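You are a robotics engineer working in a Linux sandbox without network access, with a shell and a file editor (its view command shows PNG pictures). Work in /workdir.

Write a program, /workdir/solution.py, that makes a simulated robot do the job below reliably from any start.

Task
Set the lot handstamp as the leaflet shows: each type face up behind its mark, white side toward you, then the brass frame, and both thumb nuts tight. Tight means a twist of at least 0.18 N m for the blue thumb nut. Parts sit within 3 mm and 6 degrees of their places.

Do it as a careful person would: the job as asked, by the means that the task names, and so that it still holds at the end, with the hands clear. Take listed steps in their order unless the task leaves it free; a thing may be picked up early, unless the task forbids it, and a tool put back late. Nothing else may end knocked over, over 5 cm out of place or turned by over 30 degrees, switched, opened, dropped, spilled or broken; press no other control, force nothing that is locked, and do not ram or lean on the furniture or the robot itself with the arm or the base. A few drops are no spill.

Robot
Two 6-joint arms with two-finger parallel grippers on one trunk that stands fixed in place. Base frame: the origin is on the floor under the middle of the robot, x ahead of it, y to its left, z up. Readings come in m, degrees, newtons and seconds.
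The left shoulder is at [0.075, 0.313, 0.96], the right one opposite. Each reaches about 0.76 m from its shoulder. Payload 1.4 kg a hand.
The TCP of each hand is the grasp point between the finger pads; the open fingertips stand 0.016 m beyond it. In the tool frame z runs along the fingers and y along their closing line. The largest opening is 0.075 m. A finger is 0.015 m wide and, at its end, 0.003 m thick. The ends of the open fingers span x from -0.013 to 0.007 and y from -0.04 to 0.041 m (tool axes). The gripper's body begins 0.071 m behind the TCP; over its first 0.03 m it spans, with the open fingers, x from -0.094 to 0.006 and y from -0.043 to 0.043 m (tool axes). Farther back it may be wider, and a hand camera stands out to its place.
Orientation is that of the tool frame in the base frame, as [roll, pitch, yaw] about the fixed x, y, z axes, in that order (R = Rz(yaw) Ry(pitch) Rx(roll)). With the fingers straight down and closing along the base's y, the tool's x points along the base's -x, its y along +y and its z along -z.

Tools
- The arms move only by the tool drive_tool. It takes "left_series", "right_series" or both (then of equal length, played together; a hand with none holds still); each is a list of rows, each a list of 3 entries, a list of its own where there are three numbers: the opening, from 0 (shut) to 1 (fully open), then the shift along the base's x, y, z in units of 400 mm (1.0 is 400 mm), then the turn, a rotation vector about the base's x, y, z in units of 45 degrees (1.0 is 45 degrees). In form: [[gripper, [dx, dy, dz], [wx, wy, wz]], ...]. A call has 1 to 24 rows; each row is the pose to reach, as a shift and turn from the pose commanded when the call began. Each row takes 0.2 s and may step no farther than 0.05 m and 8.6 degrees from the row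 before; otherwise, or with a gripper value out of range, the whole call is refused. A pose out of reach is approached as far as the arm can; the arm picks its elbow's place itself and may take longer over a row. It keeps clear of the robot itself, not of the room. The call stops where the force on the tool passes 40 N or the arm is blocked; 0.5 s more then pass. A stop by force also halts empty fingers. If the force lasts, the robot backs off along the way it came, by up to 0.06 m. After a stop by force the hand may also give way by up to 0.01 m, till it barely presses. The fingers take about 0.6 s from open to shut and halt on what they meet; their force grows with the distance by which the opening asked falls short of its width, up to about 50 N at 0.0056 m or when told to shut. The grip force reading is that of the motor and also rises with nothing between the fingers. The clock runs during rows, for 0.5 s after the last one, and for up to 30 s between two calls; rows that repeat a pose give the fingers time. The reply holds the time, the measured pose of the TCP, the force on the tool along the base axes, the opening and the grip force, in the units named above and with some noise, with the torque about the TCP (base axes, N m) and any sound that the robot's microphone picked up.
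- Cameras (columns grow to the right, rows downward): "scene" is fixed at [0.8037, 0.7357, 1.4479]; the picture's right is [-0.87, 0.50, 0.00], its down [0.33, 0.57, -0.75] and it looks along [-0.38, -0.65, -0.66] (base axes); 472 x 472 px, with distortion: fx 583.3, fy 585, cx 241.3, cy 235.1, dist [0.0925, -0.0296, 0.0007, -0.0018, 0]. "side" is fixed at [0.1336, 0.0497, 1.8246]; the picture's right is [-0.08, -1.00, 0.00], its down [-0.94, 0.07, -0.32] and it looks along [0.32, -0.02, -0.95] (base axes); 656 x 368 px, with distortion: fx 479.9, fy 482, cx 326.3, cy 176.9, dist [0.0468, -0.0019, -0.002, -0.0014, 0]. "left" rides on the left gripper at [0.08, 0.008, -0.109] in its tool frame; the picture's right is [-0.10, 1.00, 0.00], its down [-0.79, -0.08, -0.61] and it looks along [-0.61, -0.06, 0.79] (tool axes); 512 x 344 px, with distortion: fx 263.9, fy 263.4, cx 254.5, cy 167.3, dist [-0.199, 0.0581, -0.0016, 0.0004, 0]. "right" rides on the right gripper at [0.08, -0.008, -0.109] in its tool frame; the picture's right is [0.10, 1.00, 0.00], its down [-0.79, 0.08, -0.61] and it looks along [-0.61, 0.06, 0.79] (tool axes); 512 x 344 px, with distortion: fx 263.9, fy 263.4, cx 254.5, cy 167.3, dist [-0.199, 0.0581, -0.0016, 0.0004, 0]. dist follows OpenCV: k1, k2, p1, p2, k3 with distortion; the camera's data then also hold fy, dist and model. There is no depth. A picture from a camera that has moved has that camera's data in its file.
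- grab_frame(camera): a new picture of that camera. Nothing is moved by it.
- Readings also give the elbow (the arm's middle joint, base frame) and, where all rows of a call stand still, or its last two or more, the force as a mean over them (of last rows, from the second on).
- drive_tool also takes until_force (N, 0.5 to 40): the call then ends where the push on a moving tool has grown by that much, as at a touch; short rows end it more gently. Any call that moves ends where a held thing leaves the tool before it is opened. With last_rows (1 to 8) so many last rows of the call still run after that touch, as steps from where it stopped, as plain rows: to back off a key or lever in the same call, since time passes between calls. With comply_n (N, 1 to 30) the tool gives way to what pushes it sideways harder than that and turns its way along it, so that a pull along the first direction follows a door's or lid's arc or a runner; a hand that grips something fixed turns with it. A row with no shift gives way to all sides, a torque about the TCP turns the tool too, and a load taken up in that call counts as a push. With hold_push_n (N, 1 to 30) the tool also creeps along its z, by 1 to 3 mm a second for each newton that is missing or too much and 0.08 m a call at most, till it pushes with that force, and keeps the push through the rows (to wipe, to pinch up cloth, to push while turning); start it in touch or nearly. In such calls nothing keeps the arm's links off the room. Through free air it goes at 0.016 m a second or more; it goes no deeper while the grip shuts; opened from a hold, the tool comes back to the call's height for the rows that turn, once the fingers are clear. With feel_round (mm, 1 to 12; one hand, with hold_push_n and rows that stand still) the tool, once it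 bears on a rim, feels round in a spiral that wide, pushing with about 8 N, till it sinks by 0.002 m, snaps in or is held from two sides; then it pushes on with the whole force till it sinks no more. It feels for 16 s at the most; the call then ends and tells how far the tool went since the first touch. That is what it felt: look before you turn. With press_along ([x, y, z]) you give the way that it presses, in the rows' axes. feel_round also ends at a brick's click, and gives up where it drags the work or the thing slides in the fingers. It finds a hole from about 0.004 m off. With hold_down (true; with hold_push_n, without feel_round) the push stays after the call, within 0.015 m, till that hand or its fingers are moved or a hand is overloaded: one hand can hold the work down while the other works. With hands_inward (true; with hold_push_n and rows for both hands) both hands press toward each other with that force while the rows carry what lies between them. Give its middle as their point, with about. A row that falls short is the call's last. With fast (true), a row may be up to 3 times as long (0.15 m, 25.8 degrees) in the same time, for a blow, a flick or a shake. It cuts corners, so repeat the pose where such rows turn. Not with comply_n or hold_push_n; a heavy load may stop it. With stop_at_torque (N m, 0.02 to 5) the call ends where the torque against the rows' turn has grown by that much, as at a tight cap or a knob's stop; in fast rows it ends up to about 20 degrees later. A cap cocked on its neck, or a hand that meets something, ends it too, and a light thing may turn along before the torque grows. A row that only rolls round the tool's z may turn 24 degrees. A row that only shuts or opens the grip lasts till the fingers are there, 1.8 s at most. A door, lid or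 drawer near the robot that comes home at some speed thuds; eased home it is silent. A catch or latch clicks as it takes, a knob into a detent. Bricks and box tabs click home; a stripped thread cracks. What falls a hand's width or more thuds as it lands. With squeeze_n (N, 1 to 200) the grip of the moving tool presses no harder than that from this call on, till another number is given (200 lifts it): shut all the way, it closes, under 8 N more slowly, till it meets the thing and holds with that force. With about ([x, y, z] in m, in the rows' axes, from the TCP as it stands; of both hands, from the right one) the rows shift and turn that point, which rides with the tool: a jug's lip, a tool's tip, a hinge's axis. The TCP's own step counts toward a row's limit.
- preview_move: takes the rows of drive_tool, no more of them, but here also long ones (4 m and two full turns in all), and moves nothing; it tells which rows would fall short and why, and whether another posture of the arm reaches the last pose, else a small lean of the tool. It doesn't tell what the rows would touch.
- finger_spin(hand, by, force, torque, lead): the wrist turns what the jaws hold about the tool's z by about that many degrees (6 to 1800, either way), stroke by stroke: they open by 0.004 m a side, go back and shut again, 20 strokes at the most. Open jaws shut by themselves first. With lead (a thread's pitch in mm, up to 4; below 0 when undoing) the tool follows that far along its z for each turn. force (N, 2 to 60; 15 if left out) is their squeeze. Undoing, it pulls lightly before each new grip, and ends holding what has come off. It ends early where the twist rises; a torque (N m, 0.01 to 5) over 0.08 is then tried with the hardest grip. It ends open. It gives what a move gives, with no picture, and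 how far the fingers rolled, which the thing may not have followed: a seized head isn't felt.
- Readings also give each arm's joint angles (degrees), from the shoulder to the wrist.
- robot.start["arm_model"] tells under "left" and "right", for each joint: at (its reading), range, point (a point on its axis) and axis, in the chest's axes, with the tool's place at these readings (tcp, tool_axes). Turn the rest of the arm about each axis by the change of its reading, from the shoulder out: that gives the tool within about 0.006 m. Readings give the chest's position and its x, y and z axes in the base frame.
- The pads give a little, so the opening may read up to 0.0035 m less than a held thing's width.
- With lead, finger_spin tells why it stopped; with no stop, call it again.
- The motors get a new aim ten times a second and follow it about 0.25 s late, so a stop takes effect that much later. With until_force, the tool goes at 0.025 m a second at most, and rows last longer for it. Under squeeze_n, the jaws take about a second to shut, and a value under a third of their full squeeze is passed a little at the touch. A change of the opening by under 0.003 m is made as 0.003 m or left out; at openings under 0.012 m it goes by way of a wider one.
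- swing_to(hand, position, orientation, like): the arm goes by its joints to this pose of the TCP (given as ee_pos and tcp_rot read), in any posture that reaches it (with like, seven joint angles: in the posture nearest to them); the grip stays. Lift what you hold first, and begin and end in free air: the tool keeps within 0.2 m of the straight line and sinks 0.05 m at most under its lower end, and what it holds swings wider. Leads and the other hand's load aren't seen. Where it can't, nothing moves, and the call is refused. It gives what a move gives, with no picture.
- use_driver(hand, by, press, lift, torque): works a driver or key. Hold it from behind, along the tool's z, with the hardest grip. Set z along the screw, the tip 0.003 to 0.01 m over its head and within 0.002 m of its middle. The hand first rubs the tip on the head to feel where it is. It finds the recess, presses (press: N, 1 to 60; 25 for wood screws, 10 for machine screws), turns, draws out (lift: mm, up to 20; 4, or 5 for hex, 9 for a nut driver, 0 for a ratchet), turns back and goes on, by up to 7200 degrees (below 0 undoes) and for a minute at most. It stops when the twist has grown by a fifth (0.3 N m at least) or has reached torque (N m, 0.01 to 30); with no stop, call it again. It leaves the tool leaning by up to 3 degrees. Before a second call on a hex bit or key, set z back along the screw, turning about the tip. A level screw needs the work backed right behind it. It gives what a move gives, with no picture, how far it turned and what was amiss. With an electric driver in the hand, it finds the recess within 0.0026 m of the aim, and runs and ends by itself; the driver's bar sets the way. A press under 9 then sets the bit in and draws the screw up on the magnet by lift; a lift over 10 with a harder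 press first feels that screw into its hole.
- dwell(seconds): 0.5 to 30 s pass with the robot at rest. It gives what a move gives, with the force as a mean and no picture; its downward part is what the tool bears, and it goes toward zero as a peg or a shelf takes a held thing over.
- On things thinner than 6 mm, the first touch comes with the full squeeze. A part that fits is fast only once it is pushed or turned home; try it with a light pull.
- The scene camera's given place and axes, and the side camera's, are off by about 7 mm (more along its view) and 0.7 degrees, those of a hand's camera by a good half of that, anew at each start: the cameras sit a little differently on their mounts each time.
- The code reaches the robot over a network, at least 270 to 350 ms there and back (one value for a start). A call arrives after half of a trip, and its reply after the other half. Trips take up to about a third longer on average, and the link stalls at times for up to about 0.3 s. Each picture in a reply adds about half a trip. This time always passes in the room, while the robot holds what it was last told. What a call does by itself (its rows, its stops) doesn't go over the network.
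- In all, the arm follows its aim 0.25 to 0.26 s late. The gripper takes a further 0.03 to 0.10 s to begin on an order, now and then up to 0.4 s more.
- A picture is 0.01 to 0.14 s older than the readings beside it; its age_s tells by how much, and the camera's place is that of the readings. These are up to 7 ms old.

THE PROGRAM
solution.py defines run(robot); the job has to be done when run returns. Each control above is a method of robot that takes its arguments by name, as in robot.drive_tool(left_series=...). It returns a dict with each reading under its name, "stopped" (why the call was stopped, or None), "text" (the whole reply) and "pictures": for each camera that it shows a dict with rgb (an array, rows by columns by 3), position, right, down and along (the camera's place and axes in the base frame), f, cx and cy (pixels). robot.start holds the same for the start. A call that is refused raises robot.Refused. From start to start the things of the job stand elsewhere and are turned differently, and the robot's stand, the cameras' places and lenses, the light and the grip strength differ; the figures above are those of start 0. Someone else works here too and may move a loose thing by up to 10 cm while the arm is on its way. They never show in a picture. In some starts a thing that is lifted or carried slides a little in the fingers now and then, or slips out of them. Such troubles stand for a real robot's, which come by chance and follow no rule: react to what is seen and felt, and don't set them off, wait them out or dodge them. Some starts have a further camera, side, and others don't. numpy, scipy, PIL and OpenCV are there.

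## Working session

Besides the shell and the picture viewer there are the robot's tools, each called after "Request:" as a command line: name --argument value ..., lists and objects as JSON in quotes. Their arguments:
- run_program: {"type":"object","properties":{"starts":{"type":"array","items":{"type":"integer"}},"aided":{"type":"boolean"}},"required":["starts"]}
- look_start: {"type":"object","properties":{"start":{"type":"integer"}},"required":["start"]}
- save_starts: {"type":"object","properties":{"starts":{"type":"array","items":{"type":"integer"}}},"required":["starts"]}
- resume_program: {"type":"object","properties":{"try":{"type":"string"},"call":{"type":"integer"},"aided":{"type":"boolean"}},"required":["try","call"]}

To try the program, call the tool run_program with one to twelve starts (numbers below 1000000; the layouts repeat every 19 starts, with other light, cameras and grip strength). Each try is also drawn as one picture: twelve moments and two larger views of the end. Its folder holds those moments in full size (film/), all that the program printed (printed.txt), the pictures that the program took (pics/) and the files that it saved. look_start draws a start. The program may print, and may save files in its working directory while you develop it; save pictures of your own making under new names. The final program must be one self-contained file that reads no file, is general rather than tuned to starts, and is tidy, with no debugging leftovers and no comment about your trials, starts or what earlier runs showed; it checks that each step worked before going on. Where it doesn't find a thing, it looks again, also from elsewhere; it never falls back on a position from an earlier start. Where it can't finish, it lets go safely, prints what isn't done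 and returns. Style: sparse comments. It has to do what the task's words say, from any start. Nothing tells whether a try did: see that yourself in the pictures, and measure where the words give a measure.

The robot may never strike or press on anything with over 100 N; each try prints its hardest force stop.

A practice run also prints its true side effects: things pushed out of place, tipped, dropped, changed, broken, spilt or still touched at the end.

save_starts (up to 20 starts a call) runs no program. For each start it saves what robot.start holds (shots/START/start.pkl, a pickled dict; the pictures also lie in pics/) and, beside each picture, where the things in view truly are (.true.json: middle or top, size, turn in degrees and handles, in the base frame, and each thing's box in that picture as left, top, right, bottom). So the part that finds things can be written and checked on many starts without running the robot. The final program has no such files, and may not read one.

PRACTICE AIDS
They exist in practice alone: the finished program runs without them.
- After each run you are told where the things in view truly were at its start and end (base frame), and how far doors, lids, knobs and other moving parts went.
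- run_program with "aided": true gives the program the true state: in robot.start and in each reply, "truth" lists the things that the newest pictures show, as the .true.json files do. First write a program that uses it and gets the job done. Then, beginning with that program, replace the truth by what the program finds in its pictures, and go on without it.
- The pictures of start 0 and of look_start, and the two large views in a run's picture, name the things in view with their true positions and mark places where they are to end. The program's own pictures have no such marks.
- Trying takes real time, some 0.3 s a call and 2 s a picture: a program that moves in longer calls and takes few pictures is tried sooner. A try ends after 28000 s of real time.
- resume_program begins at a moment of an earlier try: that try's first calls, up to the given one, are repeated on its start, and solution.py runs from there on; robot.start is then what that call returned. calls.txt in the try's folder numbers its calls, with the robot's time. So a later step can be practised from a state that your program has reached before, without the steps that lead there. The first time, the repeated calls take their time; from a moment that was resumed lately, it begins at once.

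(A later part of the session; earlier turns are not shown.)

```bash
cd /workdir && head -c 29000 src/g_job.py
```

```text
# ---------------------------------------------------------------- handling

RELAY_COST, DETOUR_COST = 6, 40
SQUEEZES = {'type': 20, 'nut': 25, 'frame': 200}
WEIGHTS = {'type': 0, 'nut': 0, 'frame': 4.4}


class Handler(Bench):
    """Takes parts, passes them on and sets them down."""

    def options(self, body, T, seating, most=10):
        """The cheapest ways to take a thing from a pose or to seat it there: (cost, arm, grip)."""
        grips = [g for g in grips_for(body.kind) if g.seats or not seating]
        obstacles, options = self.obstacles(body), []
        tools = T @ np.array([g.tool for g in grips])
        for arm in self.arms:
            costs, ways = reach_costs(arm, tools) + [g.cost for g in grips] + self.whims(len(grips)), []
            for k in np.argsort(costs):
                if np.isinf(costs[k]) or len(ways) >= most and costs[k] > sorted(w[0] for w in ways)[most - 1]:
                    break
                ways.append((costs[k] + room_cost(arm, obstacles, tools[k], grips[k], seating), arm, grips[k]))
            options += sorted((w for w in ways if np.isfinite(w[0])), key=by_first)[:most]
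        return sorted(options, key=by_first)

    def spots(self, body):
        """Free places where a thing can be set down, to be taken anew."""
        if body.kind == 'frame':
            spots = [yawed((x, y, TABLE), a) for x in (-125, -110) for y in range(-200, 201, 40) for a in (-10, 0, 10)]
        else:
            spots = [yawed((x, y, z), a) for x, z in ((-112, TABLE), (-56, 0)) for y in range(-120, 121, 40)
                     for a in range(0, 360 if body.kind == 'type' else 30, 30)]
        obstacles, outline = self.obstacles(body), body.outline[body.outline[:, 2] < 2] + 12 * Z
        return np.array([T for T in spots if obstacles.distance(carried(T, outline)).min() > 9])

    def relay(self, body, takes, seats, best=(np.inf, None, None, None)):
        """The best way by a spot, if it beats `best`. Where one spot won't do, it leads toward the middle."""
        obstacles, spots = self.obstacles(body), self.spots(body)
        if not takes or not len(spots):
            return best
        there = np.array([cost + reach_costs(arm, spots @ grip.down) for cost, arm, grip in takes])
        back = np.array([cost + reach_costs(arm, spots @ grip.tool) for cost, arm, grip in seats]
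                        + [DETOUR_COST + np.abs(yaw_of(spots)) / 15 + np.abs(spots[:, 1, 3]) / 20])
        totals = RELAY_COST + there[:, None] + back + np.abs(spots[:, 1, 3]) / 200 + (spots[:, 2, 3] < 0) / 2
        totals += self.whims(len(spots))

        @functools.cache
        def room(arm, grip, spot, down):
            return room_cost(arm, obstacles, spots[spot] @ (grip.down if down else grip.tool), grip)

        for i, k, spot in zip(*np.unravel_index(np.argsort(totals, None), totals.shape)):
            if not totals[i, k, spot] < best[0] - 1:
                break
            cost = totals[i, k, spot] + room(*takes[i][1:], spot, True)
            if cost < best[0] and k < len(seats):
                cost += room(*seats[k][1:], spot, False)
            best = min(best, (cost, *takes[i][1:], spots[spot]), key=by_first)
        return best

    def plan(self, body, goal):
        """The cost and the first move of the best way to a goal: arm, grip, and a spot if it goes by one."""
        obstacles = self.obstacles(body)
        takes, seats = self.options(body, body.T, False), self.options(body, goal, True, 40)
        best = np.inf, None, None, None
        for cost, arm, grip in seats:
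            if cost < min(best[0], 12):
                tool = body.T @ grip.tool
                cost += reach_costs(arm, tool[None])[0] + room_cost(arm, obstacles, tool, grip)
                best = min(best, (cost, arm, grip, None), key=by_first)
        if not seats or best[0] < RELAY_COST + seats[0][0]:
            return best
        return self.relay(body, takes, seats[:10], best)

    def pick(self, arm, body, grip):
        self.use(arm)
        self.travel(arm, shifted(body.T @ grip.tool, Z * 45), grip.opening)
        share = 0
        for height, within in ((21, 2), (0, 1.2)):
            self.take_stock(arm)
            share = max(share, self.found.get(body, (0, 0))[1])
            if body not in self.bodies or height == 0 and share < 0.45:
                body.sure = False
                raise Trouble('the %s is not where it was' % body.name)
            if np.isinf(room_cost(arm, self.obstacles(body), body.T @ grip.tool, grip)):
                raise Trouble('no room for the fingers at the ' + body.name)
            arm.settle(shifted(body.T @ grip.tool, Z * height), within)
        arm.set_opening(0, may_stop=True, squeeze_n=SQUEEZES[body.kind])
        if not -4.5 < arm.opening - grip.width < 2.5:
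            arm.set_opening(grip.opening)
            self.forget(body)
            raise Trouble('missed the ' + body.name)

        def between_pads(tool):
            return nudged(inv(grip.tool), gap(inv(tool) @ body.T, inv(grip.tool)) * (1, 0, 1, 0, 1, 0))

        body.T = nudged(body.T, gap(arm.tool @ between_pads(arm.tool), body.T) * (1, 1, 0, 0, 0, 1))
        body.doubt = spread((1, 1, 0.2), (0.7, 0.7, 1.5))
        with contextlib.suppress(Unseen):
            self.look(arm)
        arm.anchor = arm.grip = between_pads(arm.tool)
        arm.held, body.holder, arm.way, arm.burden = body, arm, grip, WEIGHTS[body.kind]
        arm.slide(shifted(arm.tool, Z * 45))
        self.look(arm)

    def put(self, arm, spot):
        body = arm.held

        def resting():
            tool = spot @ arm.way.down @ inv(arm.grip @ arm.way.tool)
            lowest = np.vstack([carried(arm.grip, body.outline), finger_points(arm.opening, [17], 5)])
            return shifted(tool, Z * (spot[2, 3] - carried(tool, lowest)[:, 2].min()))

        self.travel(arm, shifted(resting(), Z * 35))
        self.take_stock(arm)
        arm.slide(shifted(resting(), Z * 5))
        arm.slide(shifted(resting(), -Z), 3)
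        self.release(arm, 14)
        body.T = nudged(spot, gap(body.T, spot) * (1, 1, 0, 0, 0, 1))
        body.doubt = spread((2, 2, 0.3), (0.5, 0.5, 3))
        body.sure, body.visits = body.name != UNREAD, 0
        arm.slide(shifted(arm.tool, Z * 45))
        self.take_stock(arm)

    @staticmethod
    def release(arm, extra):
        if arm.burden:
            arm.unload()
        arm.held.holder = None
        arm.held = None
        arm.set_opening(arm.opening + extra)

    def fetch(self, name, goal):
        """Gets a part into a hand that can seat it at its goal."""
        for _ in range(5):
            body = self.find(name, goal[:3, 3])
            _, arm, grip, spot = self.plan(body, goal)
            if arm is None:
                body.sure = False
                break
            self.pick(arm, body, grip)
            if spot is None:
                return arm
            self.put(arm, spot)
        raise Trouble('no way to take the ' + name)

    def set_aside(self, arm):
        spot = self.relay(arm.held, [(0, arm, arm.way)], [])[3]
        if spot is None:
            raise Trouble('nowhere to put the ' + arm.held.name)
        self.put(arm, spot)

    def move_aside(self, body):
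        _, arm, grip, spot = self.relay(body, self.options(body, body.T, False), [])
        if arm is None:
            raise Trouble('no way to take the ' + body.name)
        self.pick(arm, body, grip)
        self.put(arm, spot)

    def clear_hand(self):
        """Brings the working hand up and empty."""
        arm = self.active or self.arms[0]
        if arm.held:
            arm.set_opening(0, 3, may_stop=True)
            if arm.opening < arm.way.width - 6:
                self.forget(arm.held)
                arm.held, arm.burden = None, 0
        if not arm.held and arm.asked == 0:
            arm.set_opening(arm.opening + 12)
        if arm.tool[2, 3] < 90:
            arm.slide(shifted(arm.tool, Z * 40))
        if arm.held:
            with contextlib.suppress(Unseen):
                self.look(arm)
            self.set_aside(arm)

    def persist(self, step, *arguments, tries=8):
        """Repeats a step till it works."""
        for attempt in range(tries):
            self.whim = attempt
            try:
                if attempt:
                    self.clear_hand()
                return step(*arguments)
            except Exception as trouble:
                print('Trouble:', trouble)
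                if attempt == tries - 1:
                    raise

    def work(self, arm, poses, pace):
        """Takes the held thing through some poses that may lie beyond what it touches."""
        tools = [arm.tool] + [T @ inv(arm.grip) for T in poses]
        paces = np.broadcast_to(pace, len(poses))
        arm.follow(np.vstack([arm.line(a, b, p, False) for a, b, p in zip(tools, tools[1:], paces)]))

    def ease_down(self, arm, goal, ledges):
        """Works the held thing down to its goal on the block, past the ledges that it may land on."""
        def at(x, y, z):
            return self.block.T @ goal @ pose((x, y, z)) @ inv(arm.grip)

        def off():
            return (inv(self.block.T @ goal) @ arm.held.T)[:3, 3]

        def passes(top, below):
            arm.tremble([at(0, 0, z) for z in np.linspace(off()[2], top - 2, int(abs(off()[2] - top)) + 2)],
                        strength=0.8, fade=4)
            centre, rows = np.zeros(2), np.arange(18)
            for radius in (0, 1.3, 2.2, 3, 1.7):
                if off()[2] < below:
                    break
                angles = rows * 0.5 + self.rng.uniform(0, 2 * np.pi)
                ring = radius * np.interp(rows, (0, 3, 15, 17), (0, 1, 1, 0)) * [np.cos(angles), np.sin(angles)]
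                push = np.minimum(rows / 3, 1) * (2 + 0.3 * arm.burden)
                arm.tremble([at(*xy, top - 2) for xy in centre + ring.T], -push[:, None] * Z, 0.8, 5)
                centre = np.clip(centre - 0.6 * off()[:2], -3, 3)
            return off()[2] < below

        hover = ledges[0][0] + 7
        self.travel(arm, at(0, 0, hover + 16))
        self.look(arm)
        for _ in range(6):
            for _ in range(2):
                arm.poise(at(0, 0, hover), tries=2)
                self.look(arm)
            if all(passes(*ledge) for ledge in ledges):
                self.look(arm)
                if off()[2] < ledges[-1][1] + 1:
                    return
            arm.tremble([at(0, 0, z) for z in np.linspace(off()[2], hover + 2, 12)], strength=0.7, fade=4)
        raise Trouble('the %s would not go on' % arm.held.name)


# --------------------------------------------------------------------- job

NUT_OPENING, THREAD = 42, 1.0
# Twists in N m that count as tight, stroke by stroke; they allow for the friction in the readings.
TWISTS = 0.45, 0.45, 0.4, 0.36, 0.33
NUT_SEAT = BLOCK_TOP + FRAME_THICK


class Job(Handler):
    def __init__(self, robot):
        super().__init__(robot)
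        self.side, self.line, self.frame, self.nuts, self.tight = 1, [], None, {}, set()

    def slot_place(self, count, side):
        """The pose of a type in a row that is packed from the slot's end toward -side."""
        return self.block.T @ pose((0, side * ((count + 0.5) * TYPE_WIDTH - SLOT_END), SLOT_FLOOR))

    def choose_side(self):
        """Chooses the end of the slot to begin at."""
        types, costs = {glyph: self.find('type ' + glyph) for glyph in LINE}, {}
        for side in (1, -1):
            poses, costs[side] = {body: body.T for body in types.values()}, 0
            for count, glyph in enumerate(LINE[::side]):
                costs[side] += min(self.plan(types[glyph], self.slot_place(count, side))[0], 100)
                types[glyph].T = self.slot_place(count, side)
            for body, T in poses.items():
                body.T = T
        self.side = min(costs, key=costs.get)

    def seat_type(self):
        """Sets the next type down along its neighbour."""
        count, side = len(self.line), self.side

        def at(x, y, z, tip=4):
            return self.slot_place(count, side) @ pose((x, side * y, z), turn(Y * tip * DEG))

        def off():
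            return (inv(at(0, 0, 0, 0)) @ body.T)[:3, 3] * (1, side, 1)

        arm = self.fetch('type ' + LINE[::side][count], at(0, 0, 0, 0))
        body, last = arm.held, count == len(LINE) - 1
        self.travel(arm, at(-2, 5, 44) @ inv(arm.grip))
        self.look(arm)
        for more in range(5):
            arm.settle(at(-2, 4, 17) @ inv(arm.grip), 1.5, 2)
            self.look(arm)
            along, press = (-0.5 - more if count else 5), -2 - more
            self.work(arm, [at(-2.5, along, 14), at(-2.5, along, 6), at(6 + more, along, 5), at(2, -1, press)], (3, 3, 2, 3))
            if off()[2] < 6.5:
                self.work(arm, [at(1, -1, press, 0), at(0, -5, press - 1, 0)], (4, 2))
                self.look(arm)
                if off()[2] < 2.5 and abs(off()[1]) < 2.5:
                    break
        else:
            raise Trouble('the %s would not go into the slot' % body.name)
        if last:
            self.work(arm, [at(0, 8, -2, 0)], 2)
        self.release(arm, 9)
        body.T = at(0, np.clip(off()[1], 0, 3 if last else 1), 0, 0)
        body.doubt, body.seated = spread((0.2, 0.7, 0.1), 0.4), True
        self.line.append(body)
        arm.slide(shifted(arm.tool, Z * 40))

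    def add_type(self):
        if self.whim:
            self.check_line()
        if len(self.line) < len(LINE):
            self.clear_block('type ' + LINE[::self.side][len(self.line)])
            self.seat_type()
            self.look(self.active)
            if self.offset(self.line[-1]) is None:
                self.check_line()

    def offset(self, body):
        """How far along the slot the last picture shows a type from its mark; None unless it sits right."""
        mark = self.block.T @ pose((0, (LINE.index(body.name[-1]) - 3.5) * PITCH, SLOT_FLOOR))
        face = Face(self.view, body.T[:3, 3] + FACE * Z)
        _, fit, T = face.best(face.like(body.name, mark, 20))
        off = gap(inv(mark) @ T, pose())
        if fit > 0.7 and face.lead(body.name, mark) > -0.03 and abs(off[0]) < 1.8 and abs(off[1]) < 4.5:
            body.T = mark @ pose(off[1] * Y)
            return off[1]

    def offsets(self, types):
        """The offsets of some seated types, from as many views from the front as it takes."""
        offsets = [None] * len(types)
        for whim in (0, 4, 8):
            unread = [body for body, offset in zip(types, offsets) if offset is None]
            if unread:
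                self.look(self.view_from(np.mean([b.middle for b in unread], 0) + 12 * Z, 50, facing=0, whim=whim))
                offsets = [self.offset(body) if offset is None else offset for body, offset in zip(types, offsets)]
        return offsets

    def check_line(self):
        """Reads the line; from the first type on that doesn't sit right, its types count as loose again."""
        offsets, wrong = self.offsets(self.line), []
        while None in offsets:
            body = self.line.pop()
            body.seated, body.sure, body.visits = False, True, 0
            if offsets.pop() is None:
                wrong.append(body.name)
                self.forget(body)
        for name in wrong:
            print('Trouble: the %s does not sit right' % name)
            self.find(name)

    def clear_block(self, wanted):
        """Moves what lies loose on the block away, unless it is just the part wanted next."""
        strays = [body for body in self.loose() if (np.abs(body.middle[:2]) < (30, 115)).all()]
        if [body.name for body in strays] != [wanted]:
            for body in sorted(strays, key=lambda b: -self.side * b.middle[1]):
                self.move_aside(body)

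    def set_line(self):
        self.persist(self.choose_side)
        for _ in range(3 * len(LINE)):
            self.persist(self.add_type)
            if len(self.line) == len(LINE):
                self.persist(self.check_line)
            if len(self.line) == len(LINE):
                return
        raise Trouble('the line does not read right')

    def lay_frame(self):
        goal = pose(Z * BLOCK_TOP)
        self.clear_block(FRAME)
        arm = self.fetch(FRAME, self.block.T @ goal)
        frame = arm.held
        self.ease_down(arm, goal, [(24.5, 21), (18, 14.5), (0, 2.5)])
        self.release(arm, 10)
        frame.T, frame.doubt, frame.seated = self.block.T @ goal, spread((0.7, 0.7, 1), (0.5, 0.5, 0.4)), True
        self.frame, self.block.doubt = frame, spread((1, 1, 0.05), (0.02, 0.02, 0.4))
        for body in self.line:
            body.doubt = spread((0.7, 1.5, 0.1), 0.4)
        arm.slide(shifted(arm.tool, Z * 45))

    def set_frame(self):
        if self.frame is None:
            self.lay_frame()
        frame = self.frame
        for whim in (0, 4, 8):
            self.look(self.view_from(frame.middle, 80, whim=whim) if whim else self.active)
            off = carried(inv(self.block.T) @ frame.T, frame.outline) - frame.outline - BLOCK_TOP * Z
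            if self.found.get(frame, (0, 0))[1] > 0.55 and np.abs(off).max() < 2.5:
                return
        self.frame = None
        self.forget(frame)
        raise Trouble('the frame does not lie flat on the block')

    def spread_line(self):
        """Shares the slot's play out, so that no type is left far from its mark."""
        for _ in range(4):
            offsets = self.offsets(self.line)
            if None in offsets:
                raise Trouble('the line does not read right')
            worst = max(offsets, key=abs)
            if abs(worst) < 2:
                return
            body = sorted(self.line, key=lambda b: worst * b.T[1, 3])[2]
            obstacles, grips = self.obstacles(*self.line), [g for g in grips_for('type') if g.seats]
            tools = shifted(body.T, 2 * Z) @ np.array([g.tool for g in grips])
            cost, arm, tool = min(((cost + grip.cost + room_cost(arm, obstacles, tool, grip), arm, tool) for arm in self.arms
                                   for cost, grip, tool in zip(reach_costs(arm, tools), grips, tools)), key=by_first)
            if np.isinf(cost):
                raise Trouble('no way to shift the types')
            self.use(arm)
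            self.travel(arm, shifted(tool, Z * 30), 30)
            self.look(arm)
            arm.settle(tool, 1.2)
            arm.set_opening(0, squeeze_n=10)
            arm.slide(shifted(arm.tool, -8 * np.sign(worst) * Y), 2, may_stop=True)
            arm.set_opening(26)
            arm.slide(shifted(arm.tool, Z * 35))
        raise Trouble('a type stays too far from its mark')

    def start_nut(self, stud):
        goal = pose((0, stud, STUD_TOP))
        arm = self.fetch(NUT, shifted(self.block.T @ goal, -4 * Z))
        nut = arm.held
        self.ease_down(arm, goal, [(0, -2.6)])
        self.release(arm, 16)
        nut.T, nut.doubt, nut.seated = shifted(self.block.T @ goal, Z * -3.8), spread((0.7, 0.7, 1), 0.3), True
        self.nuts[stud] = nut
        arm.slide(shifted(arm.tool, Z * 30))

    def strokes_for(self, centre):
        """The arm, tilt and yaws of the longest stroke that can be made round a stud."""
        obstacles, yaws, best = self.obstacles(*self.nuts.values()), np.arange(-180, 181, 10), (0, None)
        for arm, tilt in itertools.product(self.arms, (0, 10, 20, 30, 40, -10, -20, -30)):
            tools = pose(centre) @ np.array([nut_grip(yaw, tilt) for yaw in yaws])
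            good = reach_costs(arm, tools) < 2.5
            good[good] = clearance(arm, obstacles, tools[good], NUT_OPENING) > 2
            for run in (list(run) for ok, run in itertools.groupby(yaws, dict(zip(yaws, good)).get) if ok):
                run = run[max(len(run) - 18, 0) // 2:][:18]
                merit = run[-1] - run[0] - abs(tilt) / 2 + 15 * (arm is self.active)
                if len(run) > 2:
                    best = max(best, (merit, arm, tilt, run[-1], run[0]), key=by_first)
        if best[1] is None:
            raise Trouble('no room to turn a nut')
        return best[1:]

    def fit_nut(self, stud):
        """Starts a nut on a stud, runs it down with light strokes and tightens it."""
        def seat():
            return carried(self.block.T, np.array([[0, stud, NUT_SEAT]]))[0]

        def at(yaw):
            return pose(np.r_[seat()[:2], nut.T[2, 3]]) @ nut_grip(yaw, tilt)

        def sweep(begin, end):
            return arm.joints_for(np.array([at(yaw) for yaw in np.linspace(begin, end, abs(end - begin) // 7 + 2)]))[0]

        def twist():
            return arm.reply[arm.side + '_wrist_torque'][2]

        def give_up(why):
            self.forget(self.nuts.pop(stud))
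            raise Trouble('the nut ' + why)

        def gauge():
            for _ in range(3):
                nut.doubt = spread((0.5, 0.5, 1), 0.2)
                self.look(arm)
                if self.found.get(nut, (0, 0))[1] > 0.45:
                    return nut.T[2, 3] - seat()[2]
            give_up('is not on its stud')

        def stroke():
            """A light stroke: how far it went, and whether the nut held it back."""
            arm.set_opening(0, 1, may_stop=True, squeeze_n=10)
            whole = arm.follow(sweep(first, last), may_stop=True, stop_at_torque=0.1)
            if whole:
                idle.append(twist())
            end = min(range(first, last - 1, -2), key=lambda yaw: norm(gap(arm.tool, at(yaw))[3:]))
            arm.set_opening(NUT_OPENING, 1)
            nut.T = shifted(nut.T, -Z * np.clip(nut.T[2, 3] - seat()[2], 0, (first - end) / 360 * THREAD))
            arm.follow(sweep(end, first))
            return first - end, not whole or idle[-1] > np.median(idle) + 0.1

        def hard_stroke():
            """A short stroke with the hardest grip; gives the twist that the nut bore."""
            arm.set_opening(0, 1, may_stop=True, squeeze_n=200)
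            felt = [0]
            for yaw in range(first - 3, max(last, first - 36) - 1, -3):
                arm.send(np.tile(arm.aim_for(at(yaw)), (2, 1)), 0, may_stop=True)
                felt.append(twist() - np.median(idle))
                if felt[-1] > TWISTS[0] or arm.opening < 22 or norm(gap(arm.tool, at(yaw))[:2]) > 5:
                    break
            arm.set_opening(NUT_OPENING, 1)
            arm.follow(sweep(yaw, first))
            return max(felt)

        def tighten():
            for enough in TWISTS:
                felt = hard_stroke()
                if felt > enough or felt < 0.15:
                    break
            return felt > enough

        if stud not in self.nuts:
            self.start_nut(stud)
        nut = self.nuts[stud]
        arm, tilt, first, last = self.strokes_for(seat())
        self.use(arm)
        self.travel(arm, shifted(at(first), Z * 30), NUT_OPENING)
        gauge()
        arm.settle(at(first), 1.2)
        idle, turned, gauged = [0], 0, [(0, gauge())]
        while turned < 12 * 360:
            angle, snug = stroke()
            turned += max(angle, 30)
            if snug or turned > gauged[-1][0] + 330:
                gauged.append((turned, gauge()))
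                height = gauged[-1][1]
                stalled = [turned - then for then, was in gauged if was < height + 0.5][0]
                if height < 2 and (snug or stalled > 330) and tighten():
                    self.tight.add(stud)
                    arm.slide(shifted(arm.tool, Z * 35))
                    return
                if height > 4 and stalled > 900:
                    give_up('does not take the thread')
        raise Trouble('the nut does not get tight')

    def do(self):
        self.persist(self.survey, tries=1)
        self.set_line()
        self.persist(self.set_frame)
        self.persist(self.spread_line, tries=3)
        for stud in (STUD_Y, -STUD_Y):
            self.persist(self.fit_nut, stud)

    def leave(self):
        arm = self.active
        if arm:
                self.persist(self.clear_hand)
            if arm.held:
                arm.slide(shifted(arm.tool, -Z * arm.tool[2, 3]), may_stop=True, until_force=6)
                self.release(arm, 14)
            self.persist(self.park, arm)

    def undone(self):
        missing = ['type ' + glyph for glyph in LINE[::self.side][len(self.line):]]
        return missing + [FRAME] * (self.frame is None) + ['%d tight nuts' % (2 - len(self.tight))] * (len(self.tight) < 2)


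def run(robot):
    job = Job(robot)
    for stage in (job.do, job.leave):
        try:
            stage()
        except Exception as trouble:
            print('Stopped:', trouble)
    print('Not done: ' + ', '.join(job.undone()) if job.undone() else 'The handstamp is set.')
```

```bash
cd /workdir && tail -c +29001 src/g_job.py; cat src/dev.py; cat tmp/fake.py
```

```text
# ---- development harness
import pickle, time, sys, traceback, io
np.set_printoptions(precision=1, suppress=True, linewidth=170)
NAMES = {'letter l': 'L', 'letter o': 'O', 'letter t': 'T', 'letter e': 'E', 'letter f': 'F', 'figure one': '1', 'figure two': '2', 'figure three': '3', 'figure four': '4', 'figure five': '5', 'figure seven': '7', 'figure nine': '9'}
def s6(g): return '[%.1f %.1f %.1f | %.1f %.1f %.1f]' % (*g[:3], *(g[3:] / DEG))
def sp(T): return s6(gap(T, pose()))
TRACE = []
def log(*a): TRACE.append(' '.join(map(str, a)))
_print = print
def print(*a): _print(*a); log('>>', *a)
class Proxy:
    def __init__(s, r): s.r = r; s.n = 0; s.start = r.start; s.Refused = r.Refused; s.log = []; s.last = r.start
    def __getattr__(s, k):
        f = getattr(s.r, k)
        def g(**kw):
            s.n += 1; out = f(**kw); s.last = out
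            s.log.append((k, kw, {a: b for a, b in out.items() if a != 'pictures'}))
            if out.get('stopped'): log('   STOP', out['stopped'])
            for l in out.get('text', '').split('\n'):
                if 'sound' in l or 'thud' in l or 'click' in l or 'crack' in l: log('   SOUND', l)
            return out
        return g
def resume(robot, f):
    class U(pickle.Unpickler):
        def find_class(s, m, n): return globals()[n] if n in globals() and isinstance(globals()[n], type) else super().find_class(m, n)
    j, Dev.n = U(open('/workdir/runs/' + f, 'rb')).load(); j.robot = robot
    for a in j.arms: a.robot = robot
    return j
def fz(a): return 'F%s M%s o%.1f f%.0f' % (a.reply[a.side + '_contact_force'], a.reply[a.side + '_wrist_torque'], a.opening, a.reply[a.side + '_finger_force'])
def gs(g):
    R = g.tool[:3, :3]; return 'y%d t%d c%.1f' % (round(np.degrees(np.arctan2(-R[0, 1], R[1, 1]))), round(np.degrees(np.arccos(-R[2, 2]))), g.cost)
def short(x):
    if isinstance(x, Arm): return x.side
    if isinstance(x, Body): return x.name + sp(x.T)
    if isinstance(x, Grip): return gs(x)
    if isinstance(x, np.ndarray): return sp(x) if x.shape == (4, 4) else str(x)
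    if isinstance(x, (list, tuple)): return '(' + ' '.join(map(short, x)) + ')' if len(x) < 9 else '...'
    if isinstance(x, float): return '%.1f' % x
    return str(x)
def origin(start):
    things = start['truth']; things = things['things'] if isinstance(things, dict) else things
    c = np.array([t['centre'][:2] for t in things if t['name'].endswith('type')]) * 1000
    best = max(((x, y) for x in (428, 478, 528) for y in range(-100, 101, 50)), key=lambda o: (norm(c[:, None] - o - RACK_PLACES, axis=-1) < 3).sum())
    return np.array((*best, 722.))
class Dev(Job):
    n = 0; org = None
    def look(self, arm):
        before = arm.tool; self.edges = None; g0 = arm.anchor
        pre = dict(marks=self.block.print_edges, bodies=[(b.name, b.T.copy(), b.doubt.copy(), b.holder is not None, b.seated) for b in self.bodies], tool=before, doubt=arm.camera_doubt(), mount=arm.mount, opening=arm.opening, side=arm.side, tint=arm.tint, grip=arm.grip, reading=arm.reading)
        try: super().look(arm); ok = True
        except Unseen: ok = False
        v = self.view; Dev.n += 1
        im = cv2.resize((255 * (v.rgb[:, :, ::-1] / 255) ** .7).astype(np.uint8), None, fx=2, fy=2, interpolation=cv2.INTER_CUBIC)
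        if self.edges is not None and len(self.edges):
            e = self.edges; o, w, p, r = e.measure(v, np.array([b.T for b in e.bodies]), 2)
            for u, good in zip(v.project(p), abs(o) < 1): cv2.circle(im, tuple((((u + .5) * 2 - .5) * 16).astype(int)), 8, (0, 255, 0) if good else (255, 0, 255), -1, cv2.LINE_AA, 4)
        cv2.imwrite('k%03d.jpg' % Dev.n, im[::-1, ::-1], [cv2.IMWRITE_JPEG_QUALITY, 85])
        pre.update(pic=dict(rgb=v.rgb, f=v.focal[0], fy=v.focal[1], cx=v.centre[0], cy=v.centre[1], dist=v.dist), T=v.T, after=[b.T.copy() for b in self.bodies], truth=self.robot.last.get('truth'))
        pickle.dump(pre, open('k%03d.pkl' % Dev.n, 'wb'))
        slid = gap(pose(-10 * Z) @ arm.anchor @ inv(pose(-10 * Z) @ g0), pose()) if arm.held else None
        tr = ''; things = self.robot.last.get('truth') or []
        if isinstance(things, dict): things = things.get('things', [])
        if things and self.org is None: self.org = origin(self.robot.start)
        if things and arm.held:
            b = arm.held; pts = carried(b.T, b.outline); mid = carried(b.T, ((b.outline.min(0) + b.outline.max(0)) / 2)[None])[0]
            c = [t for t in things if t['name'].split()[-1] == b.kind]
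            if c:
                t = min(c, key=lambda t: norm(np.array(t['centre']) * 1000 - self.org - mid))
                tr = ' TRUE%s y%.0f t%.0f/%.0f' % (np.array(t['centre']) * 1000 - self.org - mid, (t['yaw'] + 90 - yaw_of(b.T) + 90) % 180 - 90, t.get('tilt', -1), np.degrees(np.arccos(min(b.T[2, 2], 1))))
        log('    k%03d %s t%.0f %.2f%s' % (Dev.n, arm.side[0], arm.reply['clock'], self.share, '' if ok else ' FAILED'), s6(gap(arm.tool, before)), ' '.join('%s:%d/%d' % (b.name.split()[-1], 100 * f[1], f[0]) for b, f in self.found.items() if b.kind != 'fixed' and norm(b.T[:3, 3] - arm.tool[:3, 3]) < 90 or b is self.block),
            ('held ' + sp(arm.held.T) + (' SLID ' + s6(slid) if norm(slid[:3]) > 1.5 or norm(slid[3:]) > 3 * DEG else '')) if arm.held else '', tr)
        if not ok: raise Unseen('unseen')
    def take_stock(self, arm, *a):
        before = list(self.bodies); super().take_stock(arm, *a)
        gone = [b for b in before if b not in self.bodies and (b.name != UNREAD or not b.standing_type)]; new = [b for b in self.bodies if b not in before]
        if gone or new: log('   stock', *['-' + short(b) for b in gone], *['+' + short(b) + '!' * int(b.sure) for b in new])
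    def work(self, arm, *a):
        super().work(arm, *a); log('     work', sp(inv(self.block.T) @ arm.held.T), fz(arm))
    def ck(self, name):
        r = self.robot; self.robot = None; v = self.view; self.view = self.edges = None
        for a in self.arms: a.robot = None; a.reply = {k: x for k, x in a.reply.items() if k != 'pictures'}
        pickle.dump((self, Dev.n), open(name + '.ck', 'wb')); self.robot = r; self.view = v
        for a in self.arms: a.robot = r
        log('checkpoint', name, 'call', r.n)
    def persist(self, step, *a, **k):
        self.ck('c%d' % self.robot.n); t = time.process_time()
        def wrapped(*b):
            try: return step(*b)
            except Trouble: raise
            except Exception: print(traceback.format_exc()); raise
        try: return super().persist(wrapped, *a, **k)
        finally: log('done', step.__name__, 'clock %.0f cpu %.0f' % (max(a.reply['clock'] for a in self.arms), time.process_time() - t)); open('trace.txt', 'w').write('\n'.join(TRACE))
def traced(cls, name, show=False):
    f = getattr(cls, name)
    @functools.wraps(f)
    def g(self, *a, **k):
        if not show: log(' ', name, *map(short, a))
        out = f(self, *a, **k)
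        if show: log(' ', name, *map(short, a), '->', short(out))
        return out
    setattr(Dev, name, g)
for _n in ('pick', 'put', 'view_from', 'clear_hand', 'move_aside', 'check_line'): traced(Job, _n)
for _n in ('offset', 'strokes_for'): traced(Job, _n, True)
_tremble, _send = Arm.tremble, Arm.send
def tremble(self, tools, forces=(0, 0, 0), *a, **k):
    out = _tremble(self, tools, forces, *a, **k)
    if self.held and len(tools) > 2: log('     tremble', 'push' if np.any(forces) else '', sp(self.held.T), fz(self))
    return out
def send(self, aims, openings, may_stop=False, **k):
    out = _send(self, aims, openings, may_stop, **k)
    if may_stop: log('     send', len(aims), sp(self.tool @ inv(pose(axes=DOWN))), fz(self))
    return out
Arm.tremble, Arm.send = tremble, send
def run(robot):
    p = Proxy(robot)
    try: main(p)
    except Exception: print(traceback.format_exc())
    open('trace.txt', 'w').write('\n'.join(TRACE))
    pickle.dump(p.log, open('log.pkl', 'wb'))
def finish(job, stage):
    for stage in (stage, job.leave):
        try: stage()
        except (Trouble, job.robot.Refused) as trouble: print('Stopped:', trouble)
    print('Not done: ' + ', '.join(job.undone()) if job.undone() else 'The handstamp is set.')
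def main(robot):
    job = Dev(robot); finish(job, job.do)
import types as _t
_m = sys.modules['devmod'] = _t.ModuleType('devmod')
for _k, _v in list(globals().items()):
    if isinstance(_v, type) and _v.__module__ == __name__: _v.__module__ = 'devmod'; setattr(_m, _k, _v)
import sys,pickle,json,glob,time; sys.path.insert(0,'/workdir')
import numpy as np
exec(open('/workdir/core.py').read()+open('/workdir/src/dev.py').read())
ORG={0:(528,100),1:(528,-100),2:(428,-50),3:(528,100),4:(428,-50),5:(428,-100),6:(428,-100),7:(428,-100),8:(478,50),9:(428,-50),10:(428,0),11:(528,-100),12:(528,0),13:(528,50),14:(528,50),15:(478,0),16:(528,100),17:(478,50),18:(478,50)}
FRAME_PLACE=(115,-213,12)
class Fake:
    Refused=Exception
    def __init__(s,n): s.start=pickle.load(open(f'/workdir/shots/{n}/start.pkl','rb'))
def job(n):
    j=Job(Fake(n))
    for a in j.arms: a.base=pose(-np.array((*ORG[n%19],722.)))
    return j
```

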